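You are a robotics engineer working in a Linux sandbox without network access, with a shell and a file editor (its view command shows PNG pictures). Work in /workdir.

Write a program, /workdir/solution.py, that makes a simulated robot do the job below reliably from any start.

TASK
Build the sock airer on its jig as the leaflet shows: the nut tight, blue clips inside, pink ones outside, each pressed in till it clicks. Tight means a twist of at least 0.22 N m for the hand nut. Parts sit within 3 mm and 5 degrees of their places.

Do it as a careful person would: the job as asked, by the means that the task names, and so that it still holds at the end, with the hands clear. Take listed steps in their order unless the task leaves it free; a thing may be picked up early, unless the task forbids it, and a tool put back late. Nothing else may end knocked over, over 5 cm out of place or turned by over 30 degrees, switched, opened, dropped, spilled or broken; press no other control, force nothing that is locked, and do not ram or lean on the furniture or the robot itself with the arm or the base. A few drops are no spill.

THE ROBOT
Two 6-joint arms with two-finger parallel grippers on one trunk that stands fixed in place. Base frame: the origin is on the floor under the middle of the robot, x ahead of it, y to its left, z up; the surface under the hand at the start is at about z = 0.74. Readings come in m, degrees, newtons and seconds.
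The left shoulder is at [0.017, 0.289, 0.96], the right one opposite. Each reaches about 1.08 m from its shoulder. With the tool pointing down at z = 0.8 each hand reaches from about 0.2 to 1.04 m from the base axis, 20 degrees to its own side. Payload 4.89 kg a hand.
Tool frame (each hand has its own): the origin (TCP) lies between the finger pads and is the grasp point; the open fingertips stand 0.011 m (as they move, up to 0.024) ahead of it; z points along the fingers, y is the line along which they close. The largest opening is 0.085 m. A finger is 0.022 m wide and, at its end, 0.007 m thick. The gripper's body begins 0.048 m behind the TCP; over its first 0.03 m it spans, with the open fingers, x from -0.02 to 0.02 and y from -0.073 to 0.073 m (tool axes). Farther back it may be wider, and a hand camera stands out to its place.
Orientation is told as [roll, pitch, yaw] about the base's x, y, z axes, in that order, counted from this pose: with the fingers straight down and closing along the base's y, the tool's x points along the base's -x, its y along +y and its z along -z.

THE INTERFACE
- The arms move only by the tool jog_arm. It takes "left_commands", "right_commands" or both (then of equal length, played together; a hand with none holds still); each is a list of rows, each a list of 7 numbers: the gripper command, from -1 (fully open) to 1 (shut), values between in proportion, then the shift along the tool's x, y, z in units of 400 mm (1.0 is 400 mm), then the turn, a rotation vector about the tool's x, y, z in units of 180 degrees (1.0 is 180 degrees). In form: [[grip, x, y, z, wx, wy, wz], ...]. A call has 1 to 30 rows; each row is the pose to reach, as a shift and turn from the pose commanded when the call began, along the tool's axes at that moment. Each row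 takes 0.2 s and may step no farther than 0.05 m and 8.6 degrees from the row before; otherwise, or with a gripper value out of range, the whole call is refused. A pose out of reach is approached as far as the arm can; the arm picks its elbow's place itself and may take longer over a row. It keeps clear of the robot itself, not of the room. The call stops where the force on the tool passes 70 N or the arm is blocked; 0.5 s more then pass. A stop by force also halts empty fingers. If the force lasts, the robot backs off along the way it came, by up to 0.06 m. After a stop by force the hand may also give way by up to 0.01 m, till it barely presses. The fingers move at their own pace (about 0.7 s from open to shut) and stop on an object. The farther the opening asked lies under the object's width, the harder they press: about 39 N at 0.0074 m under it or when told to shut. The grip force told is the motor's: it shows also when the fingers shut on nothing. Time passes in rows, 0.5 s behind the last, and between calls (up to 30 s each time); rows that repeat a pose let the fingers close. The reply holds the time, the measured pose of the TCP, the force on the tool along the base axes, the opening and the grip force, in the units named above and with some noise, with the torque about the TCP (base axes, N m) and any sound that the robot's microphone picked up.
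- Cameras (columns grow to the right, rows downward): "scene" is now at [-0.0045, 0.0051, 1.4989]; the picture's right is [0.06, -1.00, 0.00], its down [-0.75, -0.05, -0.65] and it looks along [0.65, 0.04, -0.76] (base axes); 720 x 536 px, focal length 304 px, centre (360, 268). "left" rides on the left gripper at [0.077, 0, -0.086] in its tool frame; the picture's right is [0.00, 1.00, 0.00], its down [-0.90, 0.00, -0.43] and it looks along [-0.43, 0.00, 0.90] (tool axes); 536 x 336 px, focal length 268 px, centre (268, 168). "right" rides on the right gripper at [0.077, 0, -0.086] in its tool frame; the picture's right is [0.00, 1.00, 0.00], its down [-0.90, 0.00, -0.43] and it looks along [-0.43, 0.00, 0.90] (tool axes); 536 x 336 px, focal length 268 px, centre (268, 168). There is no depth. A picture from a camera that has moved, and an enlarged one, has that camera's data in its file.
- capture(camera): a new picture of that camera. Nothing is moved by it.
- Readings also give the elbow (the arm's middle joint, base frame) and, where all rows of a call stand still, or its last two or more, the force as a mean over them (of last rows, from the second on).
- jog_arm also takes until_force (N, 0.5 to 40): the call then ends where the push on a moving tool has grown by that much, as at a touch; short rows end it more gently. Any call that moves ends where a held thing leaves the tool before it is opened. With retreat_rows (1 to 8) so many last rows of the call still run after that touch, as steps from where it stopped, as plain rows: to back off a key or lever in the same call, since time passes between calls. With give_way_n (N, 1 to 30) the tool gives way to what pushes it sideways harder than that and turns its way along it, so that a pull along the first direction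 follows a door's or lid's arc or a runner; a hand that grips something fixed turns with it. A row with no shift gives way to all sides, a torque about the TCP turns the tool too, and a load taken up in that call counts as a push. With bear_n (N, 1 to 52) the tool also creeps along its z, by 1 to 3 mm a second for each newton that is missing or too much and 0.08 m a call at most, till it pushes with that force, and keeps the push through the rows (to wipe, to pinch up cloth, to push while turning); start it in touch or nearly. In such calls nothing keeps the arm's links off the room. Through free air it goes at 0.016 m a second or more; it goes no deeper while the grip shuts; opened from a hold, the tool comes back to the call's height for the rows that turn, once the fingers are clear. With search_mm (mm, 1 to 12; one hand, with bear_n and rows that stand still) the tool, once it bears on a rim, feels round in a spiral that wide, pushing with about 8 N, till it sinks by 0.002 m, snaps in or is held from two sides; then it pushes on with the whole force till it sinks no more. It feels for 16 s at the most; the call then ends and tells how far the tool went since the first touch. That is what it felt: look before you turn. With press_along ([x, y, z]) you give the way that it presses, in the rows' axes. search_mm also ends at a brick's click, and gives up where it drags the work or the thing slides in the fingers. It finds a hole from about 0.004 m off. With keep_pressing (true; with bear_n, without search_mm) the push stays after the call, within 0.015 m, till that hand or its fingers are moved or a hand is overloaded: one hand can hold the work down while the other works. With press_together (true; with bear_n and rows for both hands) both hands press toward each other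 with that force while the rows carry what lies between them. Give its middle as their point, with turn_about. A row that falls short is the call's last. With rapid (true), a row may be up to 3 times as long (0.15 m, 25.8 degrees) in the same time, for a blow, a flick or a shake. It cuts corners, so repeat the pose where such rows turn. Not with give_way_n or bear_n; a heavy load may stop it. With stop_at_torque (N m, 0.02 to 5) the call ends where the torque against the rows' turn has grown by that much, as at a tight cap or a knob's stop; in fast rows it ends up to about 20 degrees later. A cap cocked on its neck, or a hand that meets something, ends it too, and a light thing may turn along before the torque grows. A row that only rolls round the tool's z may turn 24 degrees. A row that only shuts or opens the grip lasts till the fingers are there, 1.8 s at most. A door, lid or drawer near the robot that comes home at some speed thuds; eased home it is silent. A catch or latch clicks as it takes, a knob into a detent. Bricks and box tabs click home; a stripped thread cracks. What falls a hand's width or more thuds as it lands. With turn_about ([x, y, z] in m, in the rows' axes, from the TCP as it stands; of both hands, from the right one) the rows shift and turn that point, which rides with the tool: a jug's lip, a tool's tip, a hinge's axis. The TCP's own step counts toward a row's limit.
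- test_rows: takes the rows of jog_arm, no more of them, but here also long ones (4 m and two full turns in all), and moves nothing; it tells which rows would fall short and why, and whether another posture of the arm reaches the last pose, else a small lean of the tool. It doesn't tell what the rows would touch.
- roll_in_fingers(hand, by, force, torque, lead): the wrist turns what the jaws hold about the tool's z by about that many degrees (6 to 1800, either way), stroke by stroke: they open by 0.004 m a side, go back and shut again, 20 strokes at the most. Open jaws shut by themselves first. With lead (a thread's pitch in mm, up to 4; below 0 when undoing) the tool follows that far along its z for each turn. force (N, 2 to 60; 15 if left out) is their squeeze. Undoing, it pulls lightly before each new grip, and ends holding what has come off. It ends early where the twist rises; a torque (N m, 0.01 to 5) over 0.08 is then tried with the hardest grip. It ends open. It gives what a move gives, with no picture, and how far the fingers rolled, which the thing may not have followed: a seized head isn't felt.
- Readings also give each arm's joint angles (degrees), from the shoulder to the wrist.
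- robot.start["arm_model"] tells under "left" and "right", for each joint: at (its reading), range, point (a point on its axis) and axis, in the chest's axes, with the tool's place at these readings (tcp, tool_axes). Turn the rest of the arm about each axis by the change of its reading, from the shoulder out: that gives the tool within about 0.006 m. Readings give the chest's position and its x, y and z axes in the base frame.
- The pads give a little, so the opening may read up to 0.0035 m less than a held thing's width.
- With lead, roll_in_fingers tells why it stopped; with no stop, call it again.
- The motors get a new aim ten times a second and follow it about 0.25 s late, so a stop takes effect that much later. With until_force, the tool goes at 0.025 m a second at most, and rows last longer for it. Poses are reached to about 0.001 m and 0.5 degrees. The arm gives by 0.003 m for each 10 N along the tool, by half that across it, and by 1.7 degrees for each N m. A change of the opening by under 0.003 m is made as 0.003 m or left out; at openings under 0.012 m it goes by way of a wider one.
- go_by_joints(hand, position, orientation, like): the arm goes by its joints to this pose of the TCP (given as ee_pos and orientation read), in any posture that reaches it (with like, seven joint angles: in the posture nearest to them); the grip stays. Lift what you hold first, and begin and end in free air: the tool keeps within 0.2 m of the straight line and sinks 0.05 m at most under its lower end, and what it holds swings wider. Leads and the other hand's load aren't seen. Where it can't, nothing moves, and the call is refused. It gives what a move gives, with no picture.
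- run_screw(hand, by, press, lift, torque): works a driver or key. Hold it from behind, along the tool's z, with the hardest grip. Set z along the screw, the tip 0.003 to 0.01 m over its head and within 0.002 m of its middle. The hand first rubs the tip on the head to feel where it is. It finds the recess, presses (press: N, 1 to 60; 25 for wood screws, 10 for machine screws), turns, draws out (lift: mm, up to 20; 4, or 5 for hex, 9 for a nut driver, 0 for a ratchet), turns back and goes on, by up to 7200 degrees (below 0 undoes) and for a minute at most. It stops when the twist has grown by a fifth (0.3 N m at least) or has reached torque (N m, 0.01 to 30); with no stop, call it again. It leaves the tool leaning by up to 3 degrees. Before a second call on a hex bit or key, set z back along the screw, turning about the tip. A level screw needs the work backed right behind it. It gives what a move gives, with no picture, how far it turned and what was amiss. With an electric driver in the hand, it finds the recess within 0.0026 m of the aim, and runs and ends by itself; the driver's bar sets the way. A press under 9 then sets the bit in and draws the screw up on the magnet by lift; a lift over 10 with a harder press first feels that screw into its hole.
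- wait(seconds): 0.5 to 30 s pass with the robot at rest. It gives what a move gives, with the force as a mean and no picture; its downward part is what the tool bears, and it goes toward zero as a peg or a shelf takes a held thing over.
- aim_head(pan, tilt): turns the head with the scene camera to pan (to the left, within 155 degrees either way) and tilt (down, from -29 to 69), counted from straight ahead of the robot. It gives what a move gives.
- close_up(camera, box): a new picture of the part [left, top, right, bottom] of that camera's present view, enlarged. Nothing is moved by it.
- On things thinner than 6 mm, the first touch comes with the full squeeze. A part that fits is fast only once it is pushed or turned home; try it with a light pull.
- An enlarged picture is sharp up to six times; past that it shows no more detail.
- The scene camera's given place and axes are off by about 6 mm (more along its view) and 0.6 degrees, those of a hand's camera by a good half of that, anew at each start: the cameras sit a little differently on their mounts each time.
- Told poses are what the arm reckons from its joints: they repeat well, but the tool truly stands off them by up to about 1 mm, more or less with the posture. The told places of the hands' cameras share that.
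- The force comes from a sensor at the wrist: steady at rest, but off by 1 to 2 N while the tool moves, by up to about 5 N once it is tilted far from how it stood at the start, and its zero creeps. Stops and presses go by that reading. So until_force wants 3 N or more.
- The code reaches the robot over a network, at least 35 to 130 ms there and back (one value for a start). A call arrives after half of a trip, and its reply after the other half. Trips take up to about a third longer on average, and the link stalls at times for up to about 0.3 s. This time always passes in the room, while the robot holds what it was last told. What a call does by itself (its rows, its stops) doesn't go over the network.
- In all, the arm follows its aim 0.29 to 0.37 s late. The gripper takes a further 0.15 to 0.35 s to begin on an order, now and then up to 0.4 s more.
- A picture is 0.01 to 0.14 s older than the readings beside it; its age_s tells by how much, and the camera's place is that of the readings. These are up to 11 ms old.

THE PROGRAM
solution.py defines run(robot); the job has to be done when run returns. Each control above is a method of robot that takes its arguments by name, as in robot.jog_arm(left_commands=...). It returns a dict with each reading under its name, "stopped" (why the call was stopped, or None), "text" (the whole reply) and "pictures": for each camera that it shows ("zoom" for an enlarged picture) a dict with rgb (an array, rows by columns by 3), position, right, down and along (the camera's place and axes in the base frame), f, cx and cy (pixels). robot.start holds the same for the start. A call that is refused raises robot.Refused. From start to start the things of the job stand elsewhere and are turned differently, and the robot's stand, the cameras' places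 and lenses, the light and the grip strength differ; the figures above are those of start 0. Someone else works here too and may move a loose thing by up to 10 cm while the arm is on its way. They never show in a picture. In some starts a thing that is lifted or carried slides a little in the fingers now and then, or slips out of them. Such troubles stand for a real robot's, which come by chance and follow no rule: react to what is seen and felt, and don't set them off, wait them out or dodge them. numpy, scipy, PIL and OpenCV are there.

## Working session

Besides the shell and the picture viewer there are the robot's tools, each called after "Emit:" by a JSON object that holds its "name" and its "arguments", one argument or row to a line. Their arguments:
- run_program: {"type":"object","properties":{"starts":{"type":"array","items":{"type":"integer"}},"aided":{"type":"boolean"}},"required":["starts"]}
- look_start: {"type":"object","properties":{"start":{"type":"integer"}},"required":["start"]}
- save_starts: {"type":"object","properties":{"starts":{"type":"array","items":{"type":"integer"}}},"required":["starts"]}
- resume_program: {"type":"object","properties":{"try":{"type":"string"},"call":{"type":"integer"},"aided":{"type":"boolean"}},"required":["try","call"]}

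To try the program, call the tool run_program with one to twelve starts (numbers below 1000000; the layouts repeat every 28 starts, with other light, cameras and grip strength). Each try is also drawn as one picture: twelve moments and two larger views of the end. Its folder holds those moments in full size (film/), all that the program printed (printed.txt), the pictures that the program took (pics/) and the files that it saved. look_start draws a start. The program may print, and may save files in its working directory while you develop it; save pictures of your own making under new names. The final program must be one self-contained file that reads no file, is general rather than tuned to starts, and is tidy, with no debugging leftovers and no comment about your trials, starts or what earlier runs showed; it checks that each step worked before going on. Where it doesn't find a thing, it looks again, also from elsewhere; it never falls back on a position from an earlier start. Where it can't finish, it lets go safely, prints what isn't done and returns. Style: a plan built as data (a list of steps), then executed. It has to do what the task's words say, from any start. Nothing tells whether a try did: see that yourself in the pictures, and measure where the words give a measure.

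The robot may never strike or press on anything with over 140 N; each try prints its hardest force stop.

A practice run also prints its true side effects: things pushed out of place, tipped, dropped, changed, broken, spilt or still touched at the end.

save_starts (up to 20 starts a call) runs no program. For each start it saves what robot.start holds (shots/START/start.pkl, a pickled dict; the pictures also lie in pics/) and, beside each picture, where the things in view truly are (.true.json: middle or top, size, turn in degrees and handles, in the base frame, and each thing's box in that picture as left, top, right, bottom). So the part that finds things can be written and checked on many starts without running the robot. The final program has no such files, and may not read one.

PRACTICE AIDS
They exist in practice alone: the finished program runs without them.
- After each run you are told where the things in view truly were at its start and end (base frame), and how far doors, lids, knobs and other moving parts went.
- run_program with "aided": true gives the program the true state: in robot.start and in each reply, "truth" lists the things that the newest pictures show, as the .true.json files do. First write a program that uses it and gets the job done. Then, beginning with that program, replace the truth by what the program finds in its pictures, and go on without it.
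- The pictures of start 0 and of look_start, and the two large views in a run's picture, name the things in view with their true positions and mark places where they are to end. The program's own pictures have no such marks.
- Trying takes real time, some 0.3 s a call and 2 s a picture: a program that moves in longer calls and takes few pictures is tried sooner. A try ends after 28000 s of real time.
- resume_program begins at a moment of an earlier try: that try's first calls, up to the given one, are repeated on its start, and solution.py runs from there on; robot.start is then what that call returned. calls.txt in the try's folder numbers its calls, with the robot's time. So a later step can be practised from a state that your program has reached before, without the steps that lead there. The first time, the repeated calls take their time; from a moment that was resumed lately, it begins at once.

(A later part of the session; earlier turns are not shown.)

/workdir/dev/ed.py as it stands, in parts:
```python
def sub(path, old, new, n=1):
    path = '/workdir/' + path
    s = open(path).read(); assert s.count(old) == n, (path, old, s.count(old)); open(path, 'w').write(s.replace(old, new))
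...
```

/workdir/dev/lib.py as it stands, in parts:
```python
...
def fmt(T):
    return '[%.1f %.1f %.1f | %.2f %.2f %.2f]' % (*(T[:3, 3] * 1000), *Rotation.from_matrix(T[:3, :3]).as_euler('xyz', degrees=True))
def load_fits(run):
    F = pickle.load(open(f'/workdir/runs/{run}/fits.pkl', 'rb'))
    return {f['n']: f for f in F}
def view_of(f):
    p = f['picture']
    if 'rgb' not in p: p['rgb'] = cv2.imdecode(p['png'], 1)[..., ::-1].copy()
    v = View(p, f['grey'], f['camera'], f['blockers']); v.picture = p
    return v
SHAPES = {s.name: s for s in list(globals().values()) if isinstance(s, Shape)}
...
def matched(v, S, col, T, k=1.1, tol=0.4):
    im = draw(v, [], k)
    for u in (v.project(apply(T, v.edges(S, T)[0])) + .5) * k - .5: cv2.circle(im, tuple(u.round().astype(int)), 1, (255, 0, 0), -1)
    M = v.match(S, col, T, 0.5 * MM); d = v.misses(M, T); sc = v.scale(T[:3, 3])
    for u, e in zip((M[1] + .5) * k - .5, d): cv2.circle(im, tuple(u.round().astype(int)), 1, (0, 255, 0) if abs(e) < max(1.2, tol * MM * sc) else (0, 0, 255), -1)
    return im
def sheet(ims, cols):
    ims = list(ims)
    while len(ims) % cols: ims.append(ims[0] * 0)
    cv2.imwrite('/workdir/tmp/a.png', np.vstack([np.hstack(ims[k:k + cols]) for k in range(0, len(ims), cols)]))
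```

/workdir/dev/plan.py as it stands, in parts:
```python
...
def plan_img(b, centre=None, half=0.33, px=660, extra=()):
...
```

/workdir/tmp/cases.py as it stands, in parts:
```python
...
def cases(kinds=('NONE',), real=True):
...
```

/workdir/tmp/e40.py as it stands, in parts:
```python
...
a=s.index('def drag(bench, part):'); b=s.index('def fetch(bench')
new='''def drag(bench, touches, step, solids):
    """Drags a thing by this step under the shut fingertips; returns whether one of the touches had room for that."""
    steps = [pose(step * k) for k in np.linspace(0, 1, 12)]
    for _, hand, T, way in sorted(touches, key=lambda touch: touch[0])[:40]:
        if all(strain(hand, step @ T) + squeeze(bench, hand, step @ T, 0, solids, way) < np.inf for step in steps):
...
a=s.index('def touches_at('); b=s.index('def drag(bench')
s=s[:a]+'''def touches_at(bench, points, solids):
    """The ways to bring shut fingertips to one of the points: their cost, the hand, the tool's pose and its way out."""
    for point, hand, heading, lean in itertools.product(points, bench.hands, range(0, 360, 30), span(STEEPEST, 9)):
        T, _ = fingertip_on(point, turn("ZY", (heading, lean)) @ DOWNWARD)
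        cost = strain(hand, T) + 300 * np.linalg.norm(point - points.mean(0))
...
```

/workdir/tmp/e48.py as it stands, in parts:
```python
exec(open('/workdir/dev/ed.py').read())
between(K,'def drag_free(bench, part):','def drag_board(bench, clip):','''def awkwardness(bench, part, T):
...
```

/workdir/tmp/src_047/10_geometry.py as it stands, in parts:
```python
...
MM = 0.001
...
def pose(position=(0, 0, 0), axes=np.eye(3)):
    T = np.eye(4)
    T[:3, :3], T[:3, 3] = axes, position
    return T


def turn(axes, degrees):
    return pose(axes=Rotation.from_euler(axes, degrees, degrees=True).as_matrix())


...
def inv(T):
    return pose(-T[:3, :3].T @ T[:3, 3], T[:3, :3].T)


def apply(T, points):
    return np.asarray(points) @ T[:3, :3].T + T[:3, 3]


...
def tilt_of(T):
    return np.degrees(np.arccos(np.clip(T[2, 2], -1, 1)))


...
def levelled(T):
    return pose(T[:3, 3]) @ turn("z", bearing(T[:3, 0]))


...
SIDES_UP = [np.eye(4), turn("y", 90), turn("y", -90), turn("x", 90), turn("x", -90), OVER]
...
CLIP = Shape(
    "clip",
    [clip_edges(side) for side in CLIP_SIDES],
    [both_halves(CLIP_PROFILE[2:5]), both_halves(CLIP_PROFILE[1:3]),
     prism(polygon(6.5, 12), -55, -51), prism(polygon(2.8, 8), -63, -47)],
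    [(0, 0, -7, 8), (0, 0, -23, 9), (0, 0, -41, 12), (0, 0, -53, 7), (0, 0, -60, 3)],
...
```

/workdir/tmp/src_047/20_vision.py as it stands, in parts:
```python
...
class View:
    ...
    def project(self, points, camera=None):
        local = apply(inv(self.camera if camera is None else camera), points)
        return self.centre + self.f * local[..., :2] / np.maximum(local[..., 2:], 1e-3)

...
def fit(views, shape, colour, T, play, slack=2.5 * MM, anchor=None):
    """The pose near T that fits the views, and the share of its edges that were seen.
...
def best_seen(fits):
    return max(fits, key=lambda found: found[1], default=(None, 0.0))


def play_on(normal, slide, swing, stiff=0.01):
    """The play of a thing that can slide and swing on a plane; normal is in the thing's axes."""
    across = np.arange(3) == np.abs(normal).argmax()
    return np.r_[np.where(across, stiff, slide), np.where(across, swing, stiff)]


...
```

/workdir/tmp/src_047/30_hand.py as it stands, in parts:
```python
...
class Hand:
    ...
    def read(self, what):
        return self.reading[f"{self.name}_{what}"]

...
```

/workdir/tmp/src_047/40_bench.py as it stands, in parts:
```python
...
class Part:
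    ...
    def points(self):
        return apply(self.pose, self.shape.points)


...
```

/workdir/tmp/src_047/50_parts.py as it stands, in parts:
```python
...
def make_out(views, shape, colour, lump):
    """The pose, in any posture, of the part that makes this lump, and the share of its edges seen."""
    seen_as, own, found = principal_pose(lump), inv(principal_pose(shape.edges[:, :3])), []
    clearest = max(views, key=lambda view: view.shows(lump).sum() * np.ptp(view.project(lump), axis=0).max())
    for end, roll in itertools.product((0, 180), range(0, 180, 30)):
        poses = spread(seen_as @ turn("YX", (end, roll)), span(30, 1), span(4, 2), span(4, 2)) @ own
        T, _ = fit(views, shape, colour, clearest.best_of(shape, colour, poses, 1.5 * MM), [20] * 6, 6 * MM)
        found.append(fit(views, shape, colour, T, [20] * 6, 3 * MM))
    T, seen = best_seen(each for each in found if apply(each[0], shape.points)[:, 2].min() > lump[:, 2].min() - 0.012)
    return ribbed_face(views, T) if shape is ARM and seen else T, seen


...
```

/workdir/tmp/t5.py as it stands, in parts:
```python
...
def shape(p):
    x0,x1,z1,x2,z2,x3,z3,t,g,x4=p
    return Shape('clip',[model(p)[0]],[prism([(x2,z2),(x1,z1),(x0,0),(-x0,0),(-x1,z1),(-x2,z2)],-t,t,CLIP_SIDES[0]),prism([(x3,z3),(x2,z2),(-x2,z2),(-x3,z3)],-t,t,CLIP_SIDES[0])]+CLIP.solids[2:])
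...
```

View /workdir/tmp/a.png

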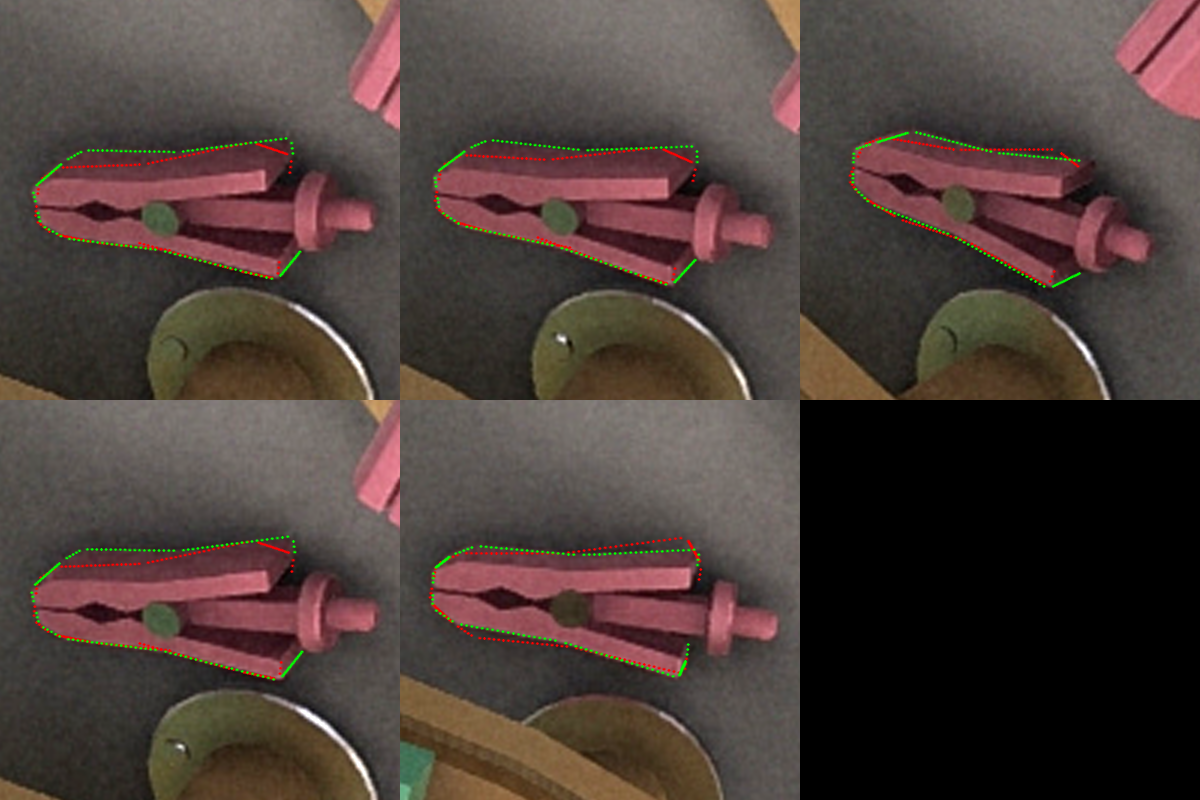

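```bash
cd /workdir && grep -n "def levelled" -A5 src/10_geometry.py; grep -n "def best_seen" -A4 src/20_vision.py; cat > tmp/e49.py <<'EOF'
exec(open('/workdir/dev/ed.py').read())
sub(P,'''    T, seen = best_seen(each for each in found if apply(each[0], shape.points)[:, 2].min() > lump[:, 2].min() - 0.012)
''','''    found = [each for each in found if apply(each[0], shape.points)[:, 2].min() > lump[:, 2].min() - 0.012]
    T, seen = best_seen(found)
    for side in pose(shape.points.mean(0)) @ SIDES_UP:
        if seen and tilt_of(T @ side) < 70:
            found.append(fit(views, shape, colour, levelled(T @ side) @ inv(side), [20] * 6, 3 * MM))
    T, seen = best_seen(found)
''')
EOF
python tmp/e49.py; cat > tmp/t53.py <<'EOF'
# all recorded MAKE_OUTs: does squaring change the result?
import os; os.environ['OMP_NUM_THREADS']='1'; os.environ['OPENBLAS_NUM_THREADS']='1'
exec(open('/workdir/dev/lib.py').read())
import sys,re
for run in sorted(sum((glob.glob('/workdir/runs/%s_*'%a) for a in sys.argv[1:]),[])):
    if not os.path.exists(run+'/fits.pkl'): continue
    L=open(run+'/log.txt').read().split('\n'); F=None
    for i,l in enumerate(L):
        if l.startswith('MAKE_OUT') and 'nothing' not in l:
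            F=F or load_fits(os.path.basename(run))
            ns=[int(x.split()[1]) for x in L[i+1:i+6] if x.startswith('  fit')]
            f=F[ns[0]]; views=[view_of(F[n]) for n in ns]; shape=SHAPES[f['shape']]; T,seen=f['R'],f['seen']
            if seen>0.9: continue
            found=[(T,seen)]
            for side in pose(shape.points.mean(0)) @ SIDES_UP:
                if seen and tilt_of(T @ side) < 70:
                    found.append(fit(views, shape, f['colour'], levelled(T @ side) @ inv(side), [20] * 6, 3 * MM))
            T2,s2=best_seen(found)
            print(os.path.basename(run),shape.name,fmt(T),'%.2f'%seen,'->',fmt(T2) if s2>seen else '','%.2f'%s2,L[i+6][9:] if 'TRUTH' in L[i+6] else '',flush=True)
EOF
(python tmp/t53.py 047 037 033 031 > tmp/o0.txt 2>&1 &) ; python tmp/t53.py 039 > tmp/o1.txt 2>&1; sleep 10; cat tmp/o0.txt tmp/o1.txt
```

```text
90:def levelled(T):
91-    return pose(T[:3, 3]) @ turn("z", bearing(T[:3, 0]))
92-
93-
94-# ---------------------------------------------------------------- shapes
95-
182:def best_seen(fits):
183-    return max(fits, key=lambda found: found[1], default=(None, 0.0))
184-
185-
186-def play_on(normal, slide, swing, stiff=0.01):
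031_start4 clip [726.0 -205.4 746.4 | 92.44 14.32 109.31] 0.85 ->  0.85 sock clip [0.696, -0.215, 0.746] 109.0 tilt 91 [0.739, 0.753]
033_start33 clip [610.4 -247.7 810.0 | -0.10 0.20 -44.38] 0.76 ->  0.76 
033_start35 clip [819.8 -213.4 747.5 | -93.31 -16.12 165.72] 0.66 -> [819.8 -213.4 747.6 | -93.02 -16.08 165.71] 0.66 sock clip [0.827, -0.188, 0.746] 165.0 tilt 91 [0.739, 0.753]
033_start35 clip [663.1 110.3 745.7 | -91.10 3.09 156.53] 0.79 ->  0.79 sock clip [0.676, 0.139, 0.746] 156.0 tilt 91 [0.739, 0.753]
033_start43 clip [602.9 -140.3 745.3 | -177.88 84.47 -28.30] 0.83 ->  0.83 sock clip [0.63, -0.155, 0.749] 150.0 tilt 96 [0.735, 0.763]
033_start43 clip [599.2 -139.0 745.4 | -174.76 85.28 -23.15] 0.88 -> [599.2 -139.0 745.4 | -174.63 85.28 -23.01] 0.88 sock clip [0.627, -0.152, 0.749] 151.0 tilt 96 [0.735, 0.763]
033_start43 clip [599.1 -138.7 745.2 | -162.01 83.97 -10.84] 0.82 ->  0.82 sock clip [0.627, -0.152, 0.749] 151.0 tilt 96 [0.735, 0.763]
033_start43 clip [599.2 -138.9 745.4 | -174.12 84.81 -22.81] 0.88 -> [599.2 -138.9 745.4 | -174.11 84.80 -22.77] 0.88 sock clip [0.627, -0.152, 0.749] 151.0 tilt 96 [0.735, 0.763]
033_start43 clip [599.1 -139.0 745.3 | -171.72 85.30 -20.11] 0.88 ->  0.88 sock clip [0.627, -0.152, 0.749] 151.0 tilt 96 [0.735, 0.763]
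033_start43 clip [520.7 -80.8 745.2 | -155.23 84.45 -17.27] 0.89 ->  0.89 sock clip [0.544, -0.1, 0.749] 137.0 tilt 96 [0.735, 0.763]
037_start69 clip [625.2 -98.3 810.0 | 8.02 -12.42 -35.72] 0.80 ->  0.80 sock clip [0.632, -0.098, 0.779] -35.0 tilt 15 [0.746, 0.813]
047_start114 clip [902.5 -8.4 746.2 | 102.33 -37.24 164.05] 0.65 -> [905.1 -8.4 746.0 | 91.35 -2.89 164.20] 0.96 sock clip [0.896, -0.038, 0.746] 164.0 tilt 91 [0.739, 0.753]
039_start104 clip [690.5 -89.6 745.3 | 110.93 -3.03 -92.76] 0.79 ->  0.79 sock clip [0.72, -0.091, 0.757] 87.0 tilt 111 [0.739, 0.775]
039_start104 clip [797.9 -34.8 808.8 | 0.40 0.08 164.76] 0.70 ->  0.70 sock clip [0.797, -0.035, 0.778] -14.0 tilt 0 [0.747, 0.81]
039_start104 clip [886.3 -103.8 809.2 | 0.20 -0.16 -13.53] 0.82 ->  0.82 sock clip [0.887, -0.105, 0.778] -14.0 tilt 0 [0.747, 0.81]
039_start104 clip [886.5 -103.5 809.4 | -0.28 0.00 166.46] 0.89 ->  0.89 sock clip [0.887, -0.105, 0.778] -14.0 tilt 0 [0.747, 0.81]
039_start104 clip [827.9 100.0 746.6 | -101.47 20.94 -3.63] 0.62 -> [829.4 101.4 746.2 | -90.61 0.79 -1.35] 0.95 sock clip [0.829, 0.07, 0.746] -1.0 tilt 91 [0.739, 0.753]
039_start104 clip [826.4 -139.6 760.0 | 178.61 84.22 43.42] 0.87 ->  0.87 
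039_start105 clip [785.0 115.4 836.2 | 89.77 -0.85 -166.65] 0.80 -> [785.2 115.4 835.9 | 90.70 0.89 -167.26] 0.82 airer arm [0.794, 0.093, 0.825] 32.0 tilt 0 [0.818, 0.833]
039_start105 clip [824.2 99.8 834.3 | 71.61 70.34 164.03] 0.86 -> [824.2 99.8 834.4 | 71.35 70.37 163.81] 0.87 airer arm [0.795, 0.092, 0.825] 32.0 tilt 0 [0.818, 0.833]
039_start105 clip [717.0 279.0 745.2 | 108.33 -76.40 74.06] 0.61 ->  0.61 sock clip [0.686, 0.28, 0.749] 180.0 tilt 96 [0.735, 0.763]
039_start105 clip [858.2 -210.8 755.5 | 92.57 8.46 35.56] 0.62 ->  0.62 sock clip [0.84, -0.186, 0.761] 36.0 tilt 91 [0.754, 0.768]
039_start88 clip [675.6 -68.6 839.2 | -89.89 5.54 -5.38] 0.84 -> [675.6 -68.7 839.2 | -89.91 5.50 -5.37] 0.84 airer arm [0.694, -0.057, 0.825] 33.0 tilt 0 [0.818, 0.833]
039_start88 clip [658.7 -197.5 747.2 | -148.79 81.80 -33.66] 0.60 ->  0.60 sock clip [0.667, -0.221, 0.752] -163.0 tilt 101 [0.74, 0.765]
039_start88 clip [648.9 -306.6 761.0 | 90.28 -0.26 15.30] 0.84 -> [648.9 -306.6 761.1 | 90.22 -0.45 15.32] 0.85 sock clip [0.64, -0.276, 0.761] 15.0 tilt 90 [0.754, 0.767]
039_start88 clip [425.3 114.7 745.5 | -173.00 -84.63 126.97] 0.82 ->  0.82 sock clip [0.447, 0.092, 0.749] 134.0 tilt 96 [0.735, 0.763]
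039_start88 clip [564.4 -86.0 741.6 | 90.24 -43.32 111.14] 0.45 ->  0.45 sock clip [0.534, -0.097, 0.746] 113.0 tilt 91 [0.739, 0.753]
039_start88 clip [562.7 -90.7 736.4 | -116.32 -57.04 -52.82] 0.45 ->  0.45 sock clip [0.534, -0.097, 0.746] 113.0 tilt 91 [0.739, 0.753]
039_start88 clip [565.9 -86.3 742.6 | -89.46 -62.23 -67.53] 0.51 -> [565.9 -86.4 742.6 | -89.60 -62.44 -67.57] 0.52 sock clip [0.534, -0.097, 0.746] 113.0 tilt 91 [0.739, 0.753]
039_start88 clip [563.8 -85.3 742.8 | 100.64 -23.72 101.42] 0.54 ->  0.54 sock clip [0.534, -0.097, 0.746] 113.0 tilt 91 [0.739, 0.753]
039_start88 clip [519.1 -99.8 745.3 | 82.22 29.52 -82.53] 0.44 ->  0.44 sock clip [0.534, -0.097, 0.746] 113.0 tilt 91 [0.739, 0.753]
039_start88 clip [518.8 -100.1 744.5 | -84.46 -27.43 98.68] 0.43 -> [515.1 -98.8 747.2 | -87.63 -0.84 99.83] 0.43 sock clip [0.534, -0.097, 0.746] 113.0 tilt 91 [0.739, 0.753]
039_start88 clip [563.1 -85.1 744.3 | 85.86 -36.87 114.84] 0.53 ->  0.53 sock clip [0.534, -0.097, 0.746] 113.0 tilt 91 [0.739, 0.753]
039_start88 clip [564.4 -86.6 742.1 | -98.75 -63.36 -60.50] 0.52 ->  0.52 sock clip [0.534, -0.097, 0.746] 113.0 tilt 91 [0.739, 0.753]
039_start88 clip [565.4 -86.3 741.0 | 91.39 -42.59 109.89] 0.49 ->  0.49 sock clip [0.534, -0.097, 0.746] 113.0 tilt 91 [0.739, 0.753]
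039_start88 clip [561.8 -91.3 736.9 | -122.96 -62.61 -46.80] 0.48 ->  0.48 sock clip [0.534, -0.097, 0.746] 113.0 tilt 91 [0.739, 0.753]
039_start88 clip [565.7 -86.5 742.4 | -90.38 -62.46 -67.30] 0.49 -> [563.6 -84.6 745.4 | -88.43 13.98 -65.87] 0.49 sock clip [0.534, -0.097, 0.746] 113.0 tilt 91 [0.739, 0.753]
039_start88 clip [564.9 -85.7 742.2 | 100.52 -23.59 101.49] 0.52 ->  0.52 sock clip [0.534, -0.097, 0.746] 113.0 tilt 91 [0.739, 0.753]
039_start88 clip [564.1 -86.7 741.4 | -101.61 -59.61 -59.50] 0.49 -> [563.2 -84.3 746.1 | -90.69 0.46 -67.02] 0.68 sock clip [0.534, -0.097, 0.746] 113.0 tilt 91 [0.739, 0.753]
039_start88 clip [552.0 -94.3 739.5 | -106.50 -0.37 -82.64] 0.43 ->  0.43 sock clip [0.534, -0.097, 0.746] 113.0 tilt 91 [0.739, 0.753]
039_start88 clip [563.6 -84.4 744.8 | 85.82 -35.74 115.61] 0.52 ->  0.52 sock clip [0.534, -0.097, 0.746] 113.0 tilt 91 [0.739, 0.753]
039_start88 clip [566.5 -86.5 742.3 | 87.96 62.61 112.42] 0.50 ->  0.50 sock clip [0.534, -0.097, 0.746] 113.0 tilt 91 [0.739, 0.753]
039_start88 clip [565.0 -84.9 744.5 | 91.07 -14.67 112.22] 0.46 -> [562.7 -84.2 746.4 | 90.49 -0.02 113.20] 0.60 sock clip [0.534, -0.097, 0.746] 113.0 tilt 91 [0.739, 0.753]
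039_start88 clip [555.8 -93.7 737.9 | 105.72 -2.62 98.63] 0.39 ->  0.39 sock clip [0.534, -0.097, 0.746] 113.0 tilt 91 [0.739, 0.753]
039_start88 clip [564.4 -84.9 745.0 | 88.33 -13.79 114.44] 0.50 -> [564.2 -84.9 745.0 | 88.49 -13.93 114.33] 0.52 sock clip [0.534, -0.097, 0.746] 113.0 tilt 91 [0.739, 0.753]
039_start88 clip [566.0 -86.3 742.5 | -89.13 -62.01 -67.33] 0.52 -> [565.7 -86.2 742.6 | -89.03 -62.14 -67.28] 0.53 sock clip [0.534, -0.097, 0.746] 113.0 tilt 91 [0.739, 0.753]
039_start89 clip [515.1 38.7 746.0 | 90.71 -1.19 -53.51] 0.89 ->  0.89 sock clip [0.54, 0.057, 0.746] 126.0 tilt 91 [0.739, 0.753]
039_start97 clip [664.1 -115.8 809.4 | 0.40 0.01 -27.38] 0.90 ->  0.90 sock clip [0.664, -0.115, 0.778] -26.0 tilt 0 [0.747, 0.81]
039_start99 clip [636.2 -190.7 810.4 | -0.12 0.03 151.33] 0.88 -> [636.2 -190.7 810.4 | -0.07 0.03 151.39] 0.89 sock clip [0.636, -0.19, 0.778] -31.0 tilt 0 [0.747, 0.81]
039_start99 clip [662.0 -361.4 810.4 | 0.02 -0.18 -27.34] 0.88 -> [662.0 -361.4 810.4 | 0.01 -0.18 -27.40] 0.88 sock clip [0.662, -0.362, 0.778] -28.0 tilt 0 [0.747, 0.81]
```

```bash
cd /workdir; cat > tmp/t54.py <<'EOF'
exec(open('/workdir/dev/lib.py').read())
run='039_start88'
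L=open('/workdir/runs/'+run+'/log.txt').read().split('\n'); F=load_fits(run)
idx=[i for i,l in enumerate(L) if l.startswith('MAKE_OUT') and '0.534, -0.097' in L[i+6]]
i=idx[0]; ns=[int(x.split()[1]) for x in L[i+1:i+6]]; views=[view_of(F[n]) for n in ns]
print(L[i],ns)
R=F[ns[0]]['R']
flat=pose((0.5627,-0.0842,0.746))@turn('z',113.2)@turn('x',90)
T,seen=fit(views,CLIP,'pink',flat,[20]*6,3*MM); print(fmt(T),seen)
T2,seen=fit(views,CLIP,'pink',flat,play_on(flat[2,:3],20,10),3*MM); print(fmt(T2),seen)
T3,seen=fit(views,CLIP,None,flat,play_on(flat[2,:3],20,10),3*MM); print(fmt(T3),seen)
ims=[]
for v in views:
    print(fit([v],CLIP,'pink',T2,[.01]*6,3*MM)[1])
    im=matched(v,CLIP,'pink',T2,2.5); c=(v.project(apply(flat,[[0,0,-.03]]))[0]*2.5).astype(int)
    im=cv2.copyMakeBorder(im,200,200,200,200,0); ims.append(im[c[1]:c[1]+400,c[0]:c[0]+400])
sheet(ims,3)
EOF
python tmp/t54.py; tail -5 runs/039_start88/printed.txt | cut -c1-200; sed -n '/^def grey_of/,/def behind/p' src/20_vision.py; grep -n "def has_colour" -A14 src/20_vision.py;  grep -n "def match" -A32 src/20_vision.py
```

```text
MAKE_OUT clip 170 [521.0 -101.9 747.8 | -174.80 14.04 4.20] -> [564.4 -86.0 741.6 | 90.24 -43.32 111.14] seen 0.45 [195, 196, 197, 198, 199]
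[562.7 -84.2 746.0 | 90.00 0.00 113.20] 0.0
[562.7 -84.2 746.0 | 90.00 0.00 113.20] 0.0
[563.9 -84.0 746.0 | 90.00 0.00 113.57] 0.8432601880877743
0.0
0.0
0.0
0.0
0.0
fit blue clip 5: no hand can take the blue clip to its place
fit blue clip 5: no hand can take the blue clip to its place
fit blue clip 5: no hand can take the blue clip to its place
fit blue clip 5: no hand can take the blue clip to its place
Not done: fit blue clip 5, fit blue clip 6, fit pink clip 1, fit pink clip 2, fit pink clip 3, fit pink clip 4, fit pink clip 5, fit pink clip 6, straighten the arms, check the clips
def grey_of(picture):
    """The camera's colour cast, from the greyish middle of a picture."""
    rgb = cv2.blur(picture["rgb"].astype(np.float32), (5, 5))
    rgb = rgb[len(rgb) // 8:len(rgb) * 2 // 3]
    tint = chroma(rgb)
    return np.median(tint[(rgb.min(2) > 30) & (np.abs(tint).max(2) < 0.3)], 0)


def lookup(image, pixels):
    pixels = pixels.astype(np.float32)
    return cv2.remap(image, pixels[..., 0], pixels[..., 1], cv2.INTER_LINEAR)


class View:
    """A picture, the pose of its camera and the solids that may stand in its way."""

    def __init__(self, picture, grey, camera=None, blockers=()):
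        axes = np.array([picture["right"], picture["down"], picture["along"]]).T
        self.told = pose(picture["position"], Rotation.from_matrix(axes).as_matrix())
        self.camera = self.told if camera is None else camera
        self.f, self.centre = picture["f"], np.array([picture["cx"], picture["cy"]]) - 0.5
        self.image = cv2.GaussianBlur(picture["rgb"].astype(np.float32), (0, 0), 0.8)
        self.grey, self.blockers = grey, list(blockers)

    def behind(self, solids):
64:    def has_colour(self, rgb, colour, leeway=0.13):
65-        """Where the colour shows; the leeway allows for gloss and blur."""
66-        tint = chroma(rgb) - self.grey
67-        return np.min(COLOURS[colour](tint[..., 0], tint[..., 1]), 0) > -leeway
68-
69-    def mask(self, colour):
70-        return (self.has_colour(self.image, colour, 0) & (self.image.max(2) > 18)).astype(np.float32)
71-
72-    def shows(self, points):
73-        return self.within(self.project(points)) & ~hidden(points, self.camera[:3, 3], self.blockers)
74-
75-    def edges(self, shape, T):
76-        """The shape's edge samples that this view shows: points, directions, ways out, creases."""
77-        E, eye = shape.edges, apply(inv(T), self.camera[:3, 3])
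78-        sight = unit(eye - E[:, :3])
110:    def match(self, shape, colour, T, slack):
111-        """Picture edges near the shape's: model points, pixels, normals, and how many were sought."""
112-        points, along, out, crease = self.edges(shape, T)
113-        if not len(points):
114-            return points, np.zeros((0, 2)), np.zeros((0, 2)), 0
115-        pixels, normals = self.normals(T, points, along, out)
116-        reach = max(3, int(slack * self.scale(apply(T, points)).mean()))
117-        steps = np.arange(-reach - 3, reach + 4)
118-        line = pixels[:, None] + normals[:, None] * steps[:, None]
119-        beside = normals[:, None, ::-1] * (1, -1)
120-        profile = np.mean([lookup(self.image, line + beside * k) for k in (-1.5, 0, 1.5)], 0)
121-        change = profile[:, 3:-1] - profile[:, 1:-3]
122-        slope = np.linalg.norm(change, axis=2)
123-        before, peak, after = slope[:, :-2], slope[:, 1:-1], slope[:, 2:]
124-        valid = (peak > before) & (peak >= after) & (peak > 4 + slope.min(1)[:, None]) & self.within(line[:, 3:-3], 3)
125-        valid &= self.has_colour(profile[:, :-6], colour) & ~(crease[:, None] & (change[:, 1:-1].sum(2) > 0))
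126-        score = valid * peak * np.exp(-(steps[3:-3] / reach) ** 2)
127-        found = np.flatnonzero(score.max(1) > 0)
128-        at = found, score.argmax(1)[found]
129-        offset = steps[3:-3][at[1]] + 0.5 * (before[at] - after[at]) / (before[at] - 2 * peak[at] + after[at])
130-        return points[found], pixels[found] + normals[found] * offset[:, None], normals[found], len(points)
131-
132-    def misses(self, matches, T, camera=None):
133-        """How far, in pixels, matched edges lie from those of the shape at T."""
134-        points, pixels, normals, _ = matches
135-        return ((self.project(apply(T, points), camera) - pixels) * normals).sum(1)
136-
137-    def plan(self, colour, z):
138-        """The colour's mask laid on the level z, as a map of the table."""
139-        grid = np.dstack([*MAP, np.full(MAP[0].shape, z)])
140-        plan = lookup(self.mask(colour), self.project(grid).clip(-9, 9999))
141-        plan[plan > 0] *= self.shows(grid[plan > 0])
142-        return plan
```

View /workdir/tmp/a.png

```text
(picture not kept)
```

```bash
cd /workdir && sed -i "s/found.append(fit(views, shape, f\['colour'\], levelled(T @ side) @ inv(side), \[20\] \* 6, 3 \* MM))/found+=[fit(views, shape, c, levelled(T @ side) @ inv(side), [20] * 6, 3 * MM) for c in (f['colour'],None)]/" tmp/t53.py && sed -i "s/print(os.path.basename(run),shape.name,fmt(T),.*/print(os.path.basename(run)[4:],'%.2f -> %.2f'%(seen,s2),fmt(T2) if apart(T,T2)[1]>5 or s2<.7 else 'same',L[i+6][19:] if 'TRUTH' in L[i+6] and (apart(T,T2)[1]>5 or s2<.7) else '',flush=True)/" tmp/t53.py; (python tmp/t53.py 047 037 033 031 > tmp/o0.txt 2>&1 &) ; python tmp/t53.py 039 > tmp/o1.txt 2>&1; sleep 10; cat tmp/o0.txt tmp/o1.txt | grep -v same; cat > tmp/t55.py <<'EOF'
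exec(open('/workdir/tmp/cases.py').read())
name,b,p=list(itertools.islice(cases(),3))[2]
print(name,fmt(p.pose),fmt(b.jig.pose))
cv2.imwrite('/workdir/tmp/a.png',plan_img(b,px=600,half=0.35))
EOF
python tmp/t55.py; grep -n "^JIG = " -B3 -A16 src/10_geometry.py
```

```text
start35 0.66 -> 0.70 [819.8 -213.3 747.6 | -92.89 -16.30 165.54] [0.827, -0.188, 0.746] 165.0 tilt 91 [0.739, 0.753]
start114 0.65 -> 0.96 [905.1 -8.4 746.0 | 91.35 -2.89 164.20] [0.896, -0.038, 0.746] 164.0 tilt 91 [0.739, 0.753]
start104 0.62 -> 0.95 [829.4 101.4 746.2 | -90.61 0.79 -1.35] [0.829, 0.07, 0.746] -1.0 tilt 91 [0.739, 0.753]
start105 0.61 -> 0.62 [717.0 279.0 745.3 | 108.12 -76.17 74.26] [0.686, 0.28, 0.749] 180.0 tilt 96 [0.735, 0.763]
start105 0.62 -> 0.62 [858.2 -210.8 755.5 | 92.57 8.46 35.56] [0.84, -0.186, 0.761] 36.0 tilt 91 [0.754, 0.768]
start88 0.60 -> 0.65 [658.5 -197.5 747.3 | 168.96 82.52 -77.05] [0.667, -0.221, 0.752] -163.0 tilt 101 [0.74, 0.765]
start88 0.45 -> 0.51 [561.4 -84.1 743.5 | 89.13 20.48 114.27] [0.534, -0.097, 0.746] 113.0 tilt 91 [0.739, 0.753]
start88 0.45 -> 0.45 [562.7 -90.7 736.4 | -116.32 -57.04 -52.82] [0.534, -0.097, 0.746] 113.0 tilt 91 [0.739, 0.753]
start88 0.51 -> 0.63 [563.1 -84.0 746.7 | -84.82 2.01 -62.56] [0.534, -0.097, 0.746] 113.0 tilt 91 [0.739, 0.753]
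start88 0.54 -> 0.61 [563.4 -85.2 746.2 | 93.58 -7.57 102.41] [0.534, -0.097, 0.746] 113.0 tilt 91 [0.739, 0.753]
start88 0.44 -> 0.51 [513.6 -98.8 747.1 | 89.19 -2.05 -79.68] [0.534, -0.097, 0.746] 113.0 tilt 91 [0.739, 0.753]
start88 0.43 -> 0.55 [513.9 -98.9 747.3 | -88.44 0.72 100.07] [0.534, -0.097, 0.746] 113.0 tilt 91 [0.739, 0.753]
start88 0.53 -> 0.60 [565.4 -86.2 742.9 | -88.51 -63.71 -67.54] [0.534, -0.097, 0.746] 113.0 tilt 91 [0.739, 0.753]
start88 0.52 -> 0.53 [563.5 -84.2 743.0 | -92.72 9.45 -66.02] [0.534, -0.097, 0.746] 113.0 tilt 91 [0.739, 0.753]
start88 0.49 -> 0.49 [565.4 -86.3 741.0 | 91.39 -42.59 109.89] [0.534, -0.097, 0.746] 113.0 tilt 91 [0.739, 0.753]
start88 0.48 -> 0.55 [558.2 -88.7 742.7 | -101.08 -64.65 -60.75] [0.534, -0.097, 0.746] 113.0 tilt 91 [0.739, 0.753]
start88 0.49 -> 0.62 [563.4 -84.2 746.4 | -86.17 3.47 -64.18] [0.534, -0.097, 0.746] 113.0 tilt 91 [0.739, 0.753]
start88 0.52 -> 0.60 [564.2 -85.2 745.8 | 91.82 -6.18 104.98] [0.534, -0.097, 0.746] 113.0 tilt 91 [0.739, 0.753]
start88 0.49 -> 0.92 [563.1 -84.3 746.1 | -90.71 0.33 -66.96] [0.534, -0.097, 0.746] 113.0 tilt 91 [0.739, 0.753]
start88 0.43 -> 0.43 [552.0 -94.3 739.5 | -106.50 -0.37 -82.64] [0.534, -0.097, 0.746] 113.0 tilt 91 [0.739, 0.753]
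start88 0.52 -> 0.54 [564.8 -86.0 743.1 | -89.82 -64.56 -66.42] [0.534, -0.097, 0.746] 113.0 tilt 91 [0.739, 0.753]
start88 0.50 -> 0.62 [564.0 -84.5 746.3 | 85.51 -4.80 117.10] [0.534, -0.097, 0.746] 113.0 tilt 91 [0.739, 0.753]
start88 0.46 -> 0.89 [562.7 -84.2 746.3 | 90.66 -0.25 113.12] [0.534, -0.097, 0.746] 113.0 tilt 91 [0.739, 0.753]
start88 0.39 -> 0.40 [552.8 -95.1 742.4 | 96.91 -10.83 95.51] [0.534, -0.097, 0.746] 113.0 tilt 91 [0.739, 0.753]
start88 0.50 -> 0.66 [563.7 -84.2 746.4 | 85.50 -1.17 116.93] [0.534, -0.097, 0.746] 113.0 tilt 91 [0.739, 0.753]
start88 0.52 -> 0.68 [563.2 -84.2 746.5 | -86.77 6.30 -64.08] [0.534, -0.097, 0.746] 113.0 tilt 91 [0.739, 0.753]
039_start88 r122 [658.7 -197.5 747.2 | -148.79 81.80 -33.66] [624.8 -100.5 817.5 | 0.00 -0.00 30.20]
188-JIG_HEIGHT, PIN_RADIUS, PIN_HEIGHT, STUD_HEIGHT = 78 * MM, 26 * MM, 11 * MM, 26.3 * MM
189-WEDGE = np.array([(22.22, -2.32), (40.35, -13.13), (40.35, 13.13), (22.22, 2.32)])
190-SLOTS = [turn("z", 60 * k) for k in range(6)]
191:JIG = Shape(
192-    "jig",
193-    [rim(WEDGE, 9, DEEP, 2.5, slot @ turn("z", 30)) for slot in SLOTS]
194-    + [rim(polygon(3.07, 10, 26), 10.25, DEEP, 9, slot) for slot in SLOTS]
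195-    + [rim(polygon(68.05, 80)[::-1], 0, 6, 9)],
196-    [prism(WEDGE, 0, 9, slot @ turn("z", 30)) for slot in SLOTS]
197-    + [prism(polygon(4.5, 8), 0, 26.3), prism(polygon(148, 36), -20, 0)])
198-
199-# The four posts on which the jig stands. Origin: that of the jig; x through a post.
200-QUARTERS = [turn("z", 90 * k) for k in range(4)]
201-POSTS = Shape(
202-    "posts",
203-    [rim(polygon(11, 12, 112), z, 0, 9, quarter) for quarter in QUARTERS for z in (-70, -55, -40)],
204-    [prism(polygon(radius, 10, 112), -78, top, quarter)
205-     for quarter in QUARTERS for radius, top in ((16, -20), (25, -75))])
206-
207-# An arm. Origin: the middle of its ribbed face; x from the pin's hole toward the outer end.
```

View /workdir/tmp/a.png

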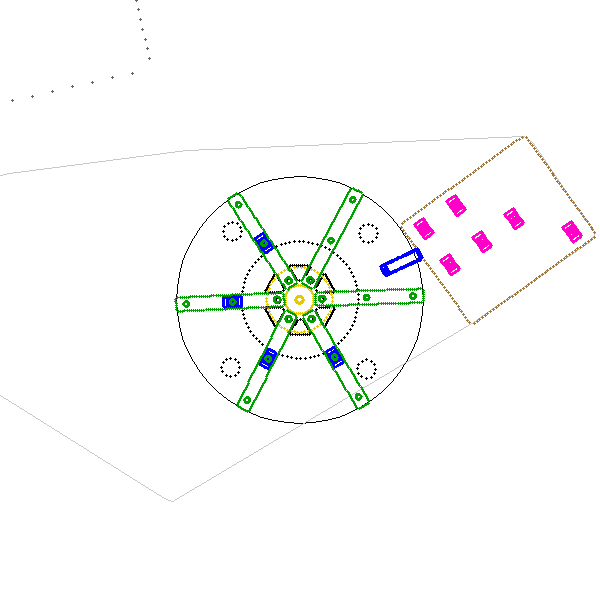

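```bash
cd /workdir && python - <<'EOF'
s=open('tmp/t53.py').read()
a=s.index("                    found+=[fit("); b=s.index("\n",a)
s=s[:a]+"""                    g=levelled(T @ side) @ inv(side); c=None if shape is CLIP else f['colour']
                    g,_=fit(views, shape, c, g, np.r_[[20]*3,play_on(g[2,:3],20,10)[3:]], 4 * MM)
                    found.append(fit(views, shape, c, g, [20] * 6, 3 * MM))"""+s[b:]
open('tmp/t53.py','w').write(s)
EOF
grep -n "def play_on" -A5 src/20_vision.py; (python tmp/t53.py 047 037 033 031 > tmp/o0.txt 2>&1 &) ; python tmp/t53.py 039 > tmp/o1.txt 2>&1; sleep 10; cat tmp/o0.txt tmp/o1.txt | grep -v same | cut -c1-110
```

```text
186:def play_on(normal, slide, swing, stiff=0.01):
187-    """The play of a thing that can slide and swing on a plane; normal is in the thing's axes."""
188-    across = np.arange(3) == np.abs(normal).argmax()
189-    return np.r_[np.where(across, stiff, slide), np.where(across, swing, stiff)]
190-
191-
start35 0.66 -> 0.69 [819.8 -213.3 747.6 | -92.86 -16.28 165.55] [0.827, -0.188, 0.746] 165.0 tilt 91 [0.739, 
start114 0.65 -> 0.96 [905.1 -8.4 746.0 | 91.32 -2.92 164.19] [0.896, -0.038, 0.746] 164.0 tilt 91 [0.739, 0.7
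start104 0.62 -> 0.95 [829.4 101.4 746.2 | -90.62 0.82 -1.35] [0.829, 0.07, 0.746] -1.0 tilt 91 [0.739, 0.753]
start105 0.61 -> 0.80 [717.0 279.9 745.4 | 176.77 -84.82 3.39] [0.686, 0.28, 0.749] 180.0 tilt 96 [0.735, 0.76
start105 0.62 -> 0.62 [858.2 -210.8 755.5 | 92.57 8.46 35.56] [0.84, -0.186, 0.761] 36.0 tilt 91 [0.754, 0.768
start88 0.60 -> 0.65 [655.6 -192.2 748.5 | 123.66 85.48 -121.77] [0.667, -0.221, 0.752] -163.0 tilt 101 [0.74,
start88 0.45 -> 0.51 [561.4 -84.1 743.5 | 89.11 20.55 114.29] [0.534, -0.097, 0.746] 113.0 tilt 91 [0.739, 0.7
start88 0.45 -> 0.48 [559.0 -85.8 747.2 | 31.27 -83.54 171.71] [0.534, -0.097, 0.746] 113.0 tilt 91 [0.739, 0.
start88 0.51 -> 0.52 [562.7 -83.8 742.8 | -93.58 10.39 -66.19] [0.534, -0.097, 0.746] 113.0 tilt 91 [0.739, 0.
start88 0.54 -> 0.59 [563.4 -84.7 746.3 | 89.92 -6.12 108.59] [0.534, -0.097, 0.746] 113.0 tilt 91 [0.739, 0.7
start88 0.44 -> 0.51 [513.6 -98.9 747.0 | 89.28 -1.99 -79.64] [0.534, -0.097, 0.746] 113.0 tilt 91 [0.739, 0.7
start88 0.43 -> 0.56 [513.7 -98.9 747.3 | -88.42 1.07 100.05] [0.534, -0.097, 0.746] 113.0 tilt 91 [0.739, 0.7
start88 0.53 -> 0.54 [565.8 -88.1 741.3 | 86.46 -77.22 114.97] [0.534, -0.097, 0.746] 113.0 tilt 91 [0.739, 0.
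start88 0.52 -> 0.53 [563.3 -83.9 742.1 | -92.96 7.82 -64.31] [0.534, -0.097, 0.746] 113.0 tilt 91 [0.739, 0.7
start88 0.49 -> 0.49 [563.2 -86.3 745.0 | -66.33 -83.44 -93.61] [0.534, -0.097, 0.746] 113.0 tilt 91 [0.739, 0
start88 0.48 -> 0.48 [562.4 -86.2 742.5 | 87.52 -80.16 115.59] [0.534, -0.097, 0.746] 113.0 tilt 91 [0.739, 0.
start88 0.49 -> 0.87 [563.3 -84.1 746.0 | -90.67 0.83 -67.05] [0.534, -0.097, 0.746] 113.0 tilt 91 [0.739, 0.7
start88 0.52 -> 0.60 [564.2 -85.2 745.9 | 91.79 -6.58 105.14] [0.534, -0.097, 0.746] 113.0 tilt 91 [0.739, 0.7
start88 0.49 -> 0.92 [563.1 -84.3 746.1 | -90.71 0.33 -66.96] [0.534, -0.097, 0.746] 113.0 tilt 91 [0.739, 0.7
start88 0.43 -> 0.43 [552.0 -94.3 739.5 | -106.50 -0.37 -82.64] [0.534, -0.097, 0.746] 113.0 tilt 91 [0.739, 0
start88 0.52 -> 0.52 [563.6 -84.4 744.8 | 85.82 -35.74 115.61] [0.534, -0.097, 0.746] 113.0 tilt 91 [0.739, 0.
start88 0.50 -> 0.58 [564.3 -86.2 743.6 | 82.09 68.27 108.64] [0.534, -0.097, 0.746] 113.0 tilt 91 [0.739, 0.7
start88 0.46 -> 0.89 [562.7 -84.2 746.3 | 90.64 -0.20 113.13] [0.534, -0.097, 0.746] 113.0 tilt 91 [0.739, 0.7
start88 0.39 -> 0.39 [555.8 -93.7 737.9 | 105.72 -2.62 98.63] [0.534, -0.097, 0.746] 113.0 tilt 91 [0.739, 0.7
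start88 0.50 -> 0.92 [563.7 -84.2 745.9 | 90.43 -0.59 113.46] [0.534, -0.097, 0.746] 113.0 tilt 91 [0.739, 0.7
start88 0.52 -> 0.89 [563.5 -84.2 746.0 | -90.65 1.41 -66.83] [0.534, -0.097, 0.746] 113.0 tilt 91 [0.739, 0.7
```

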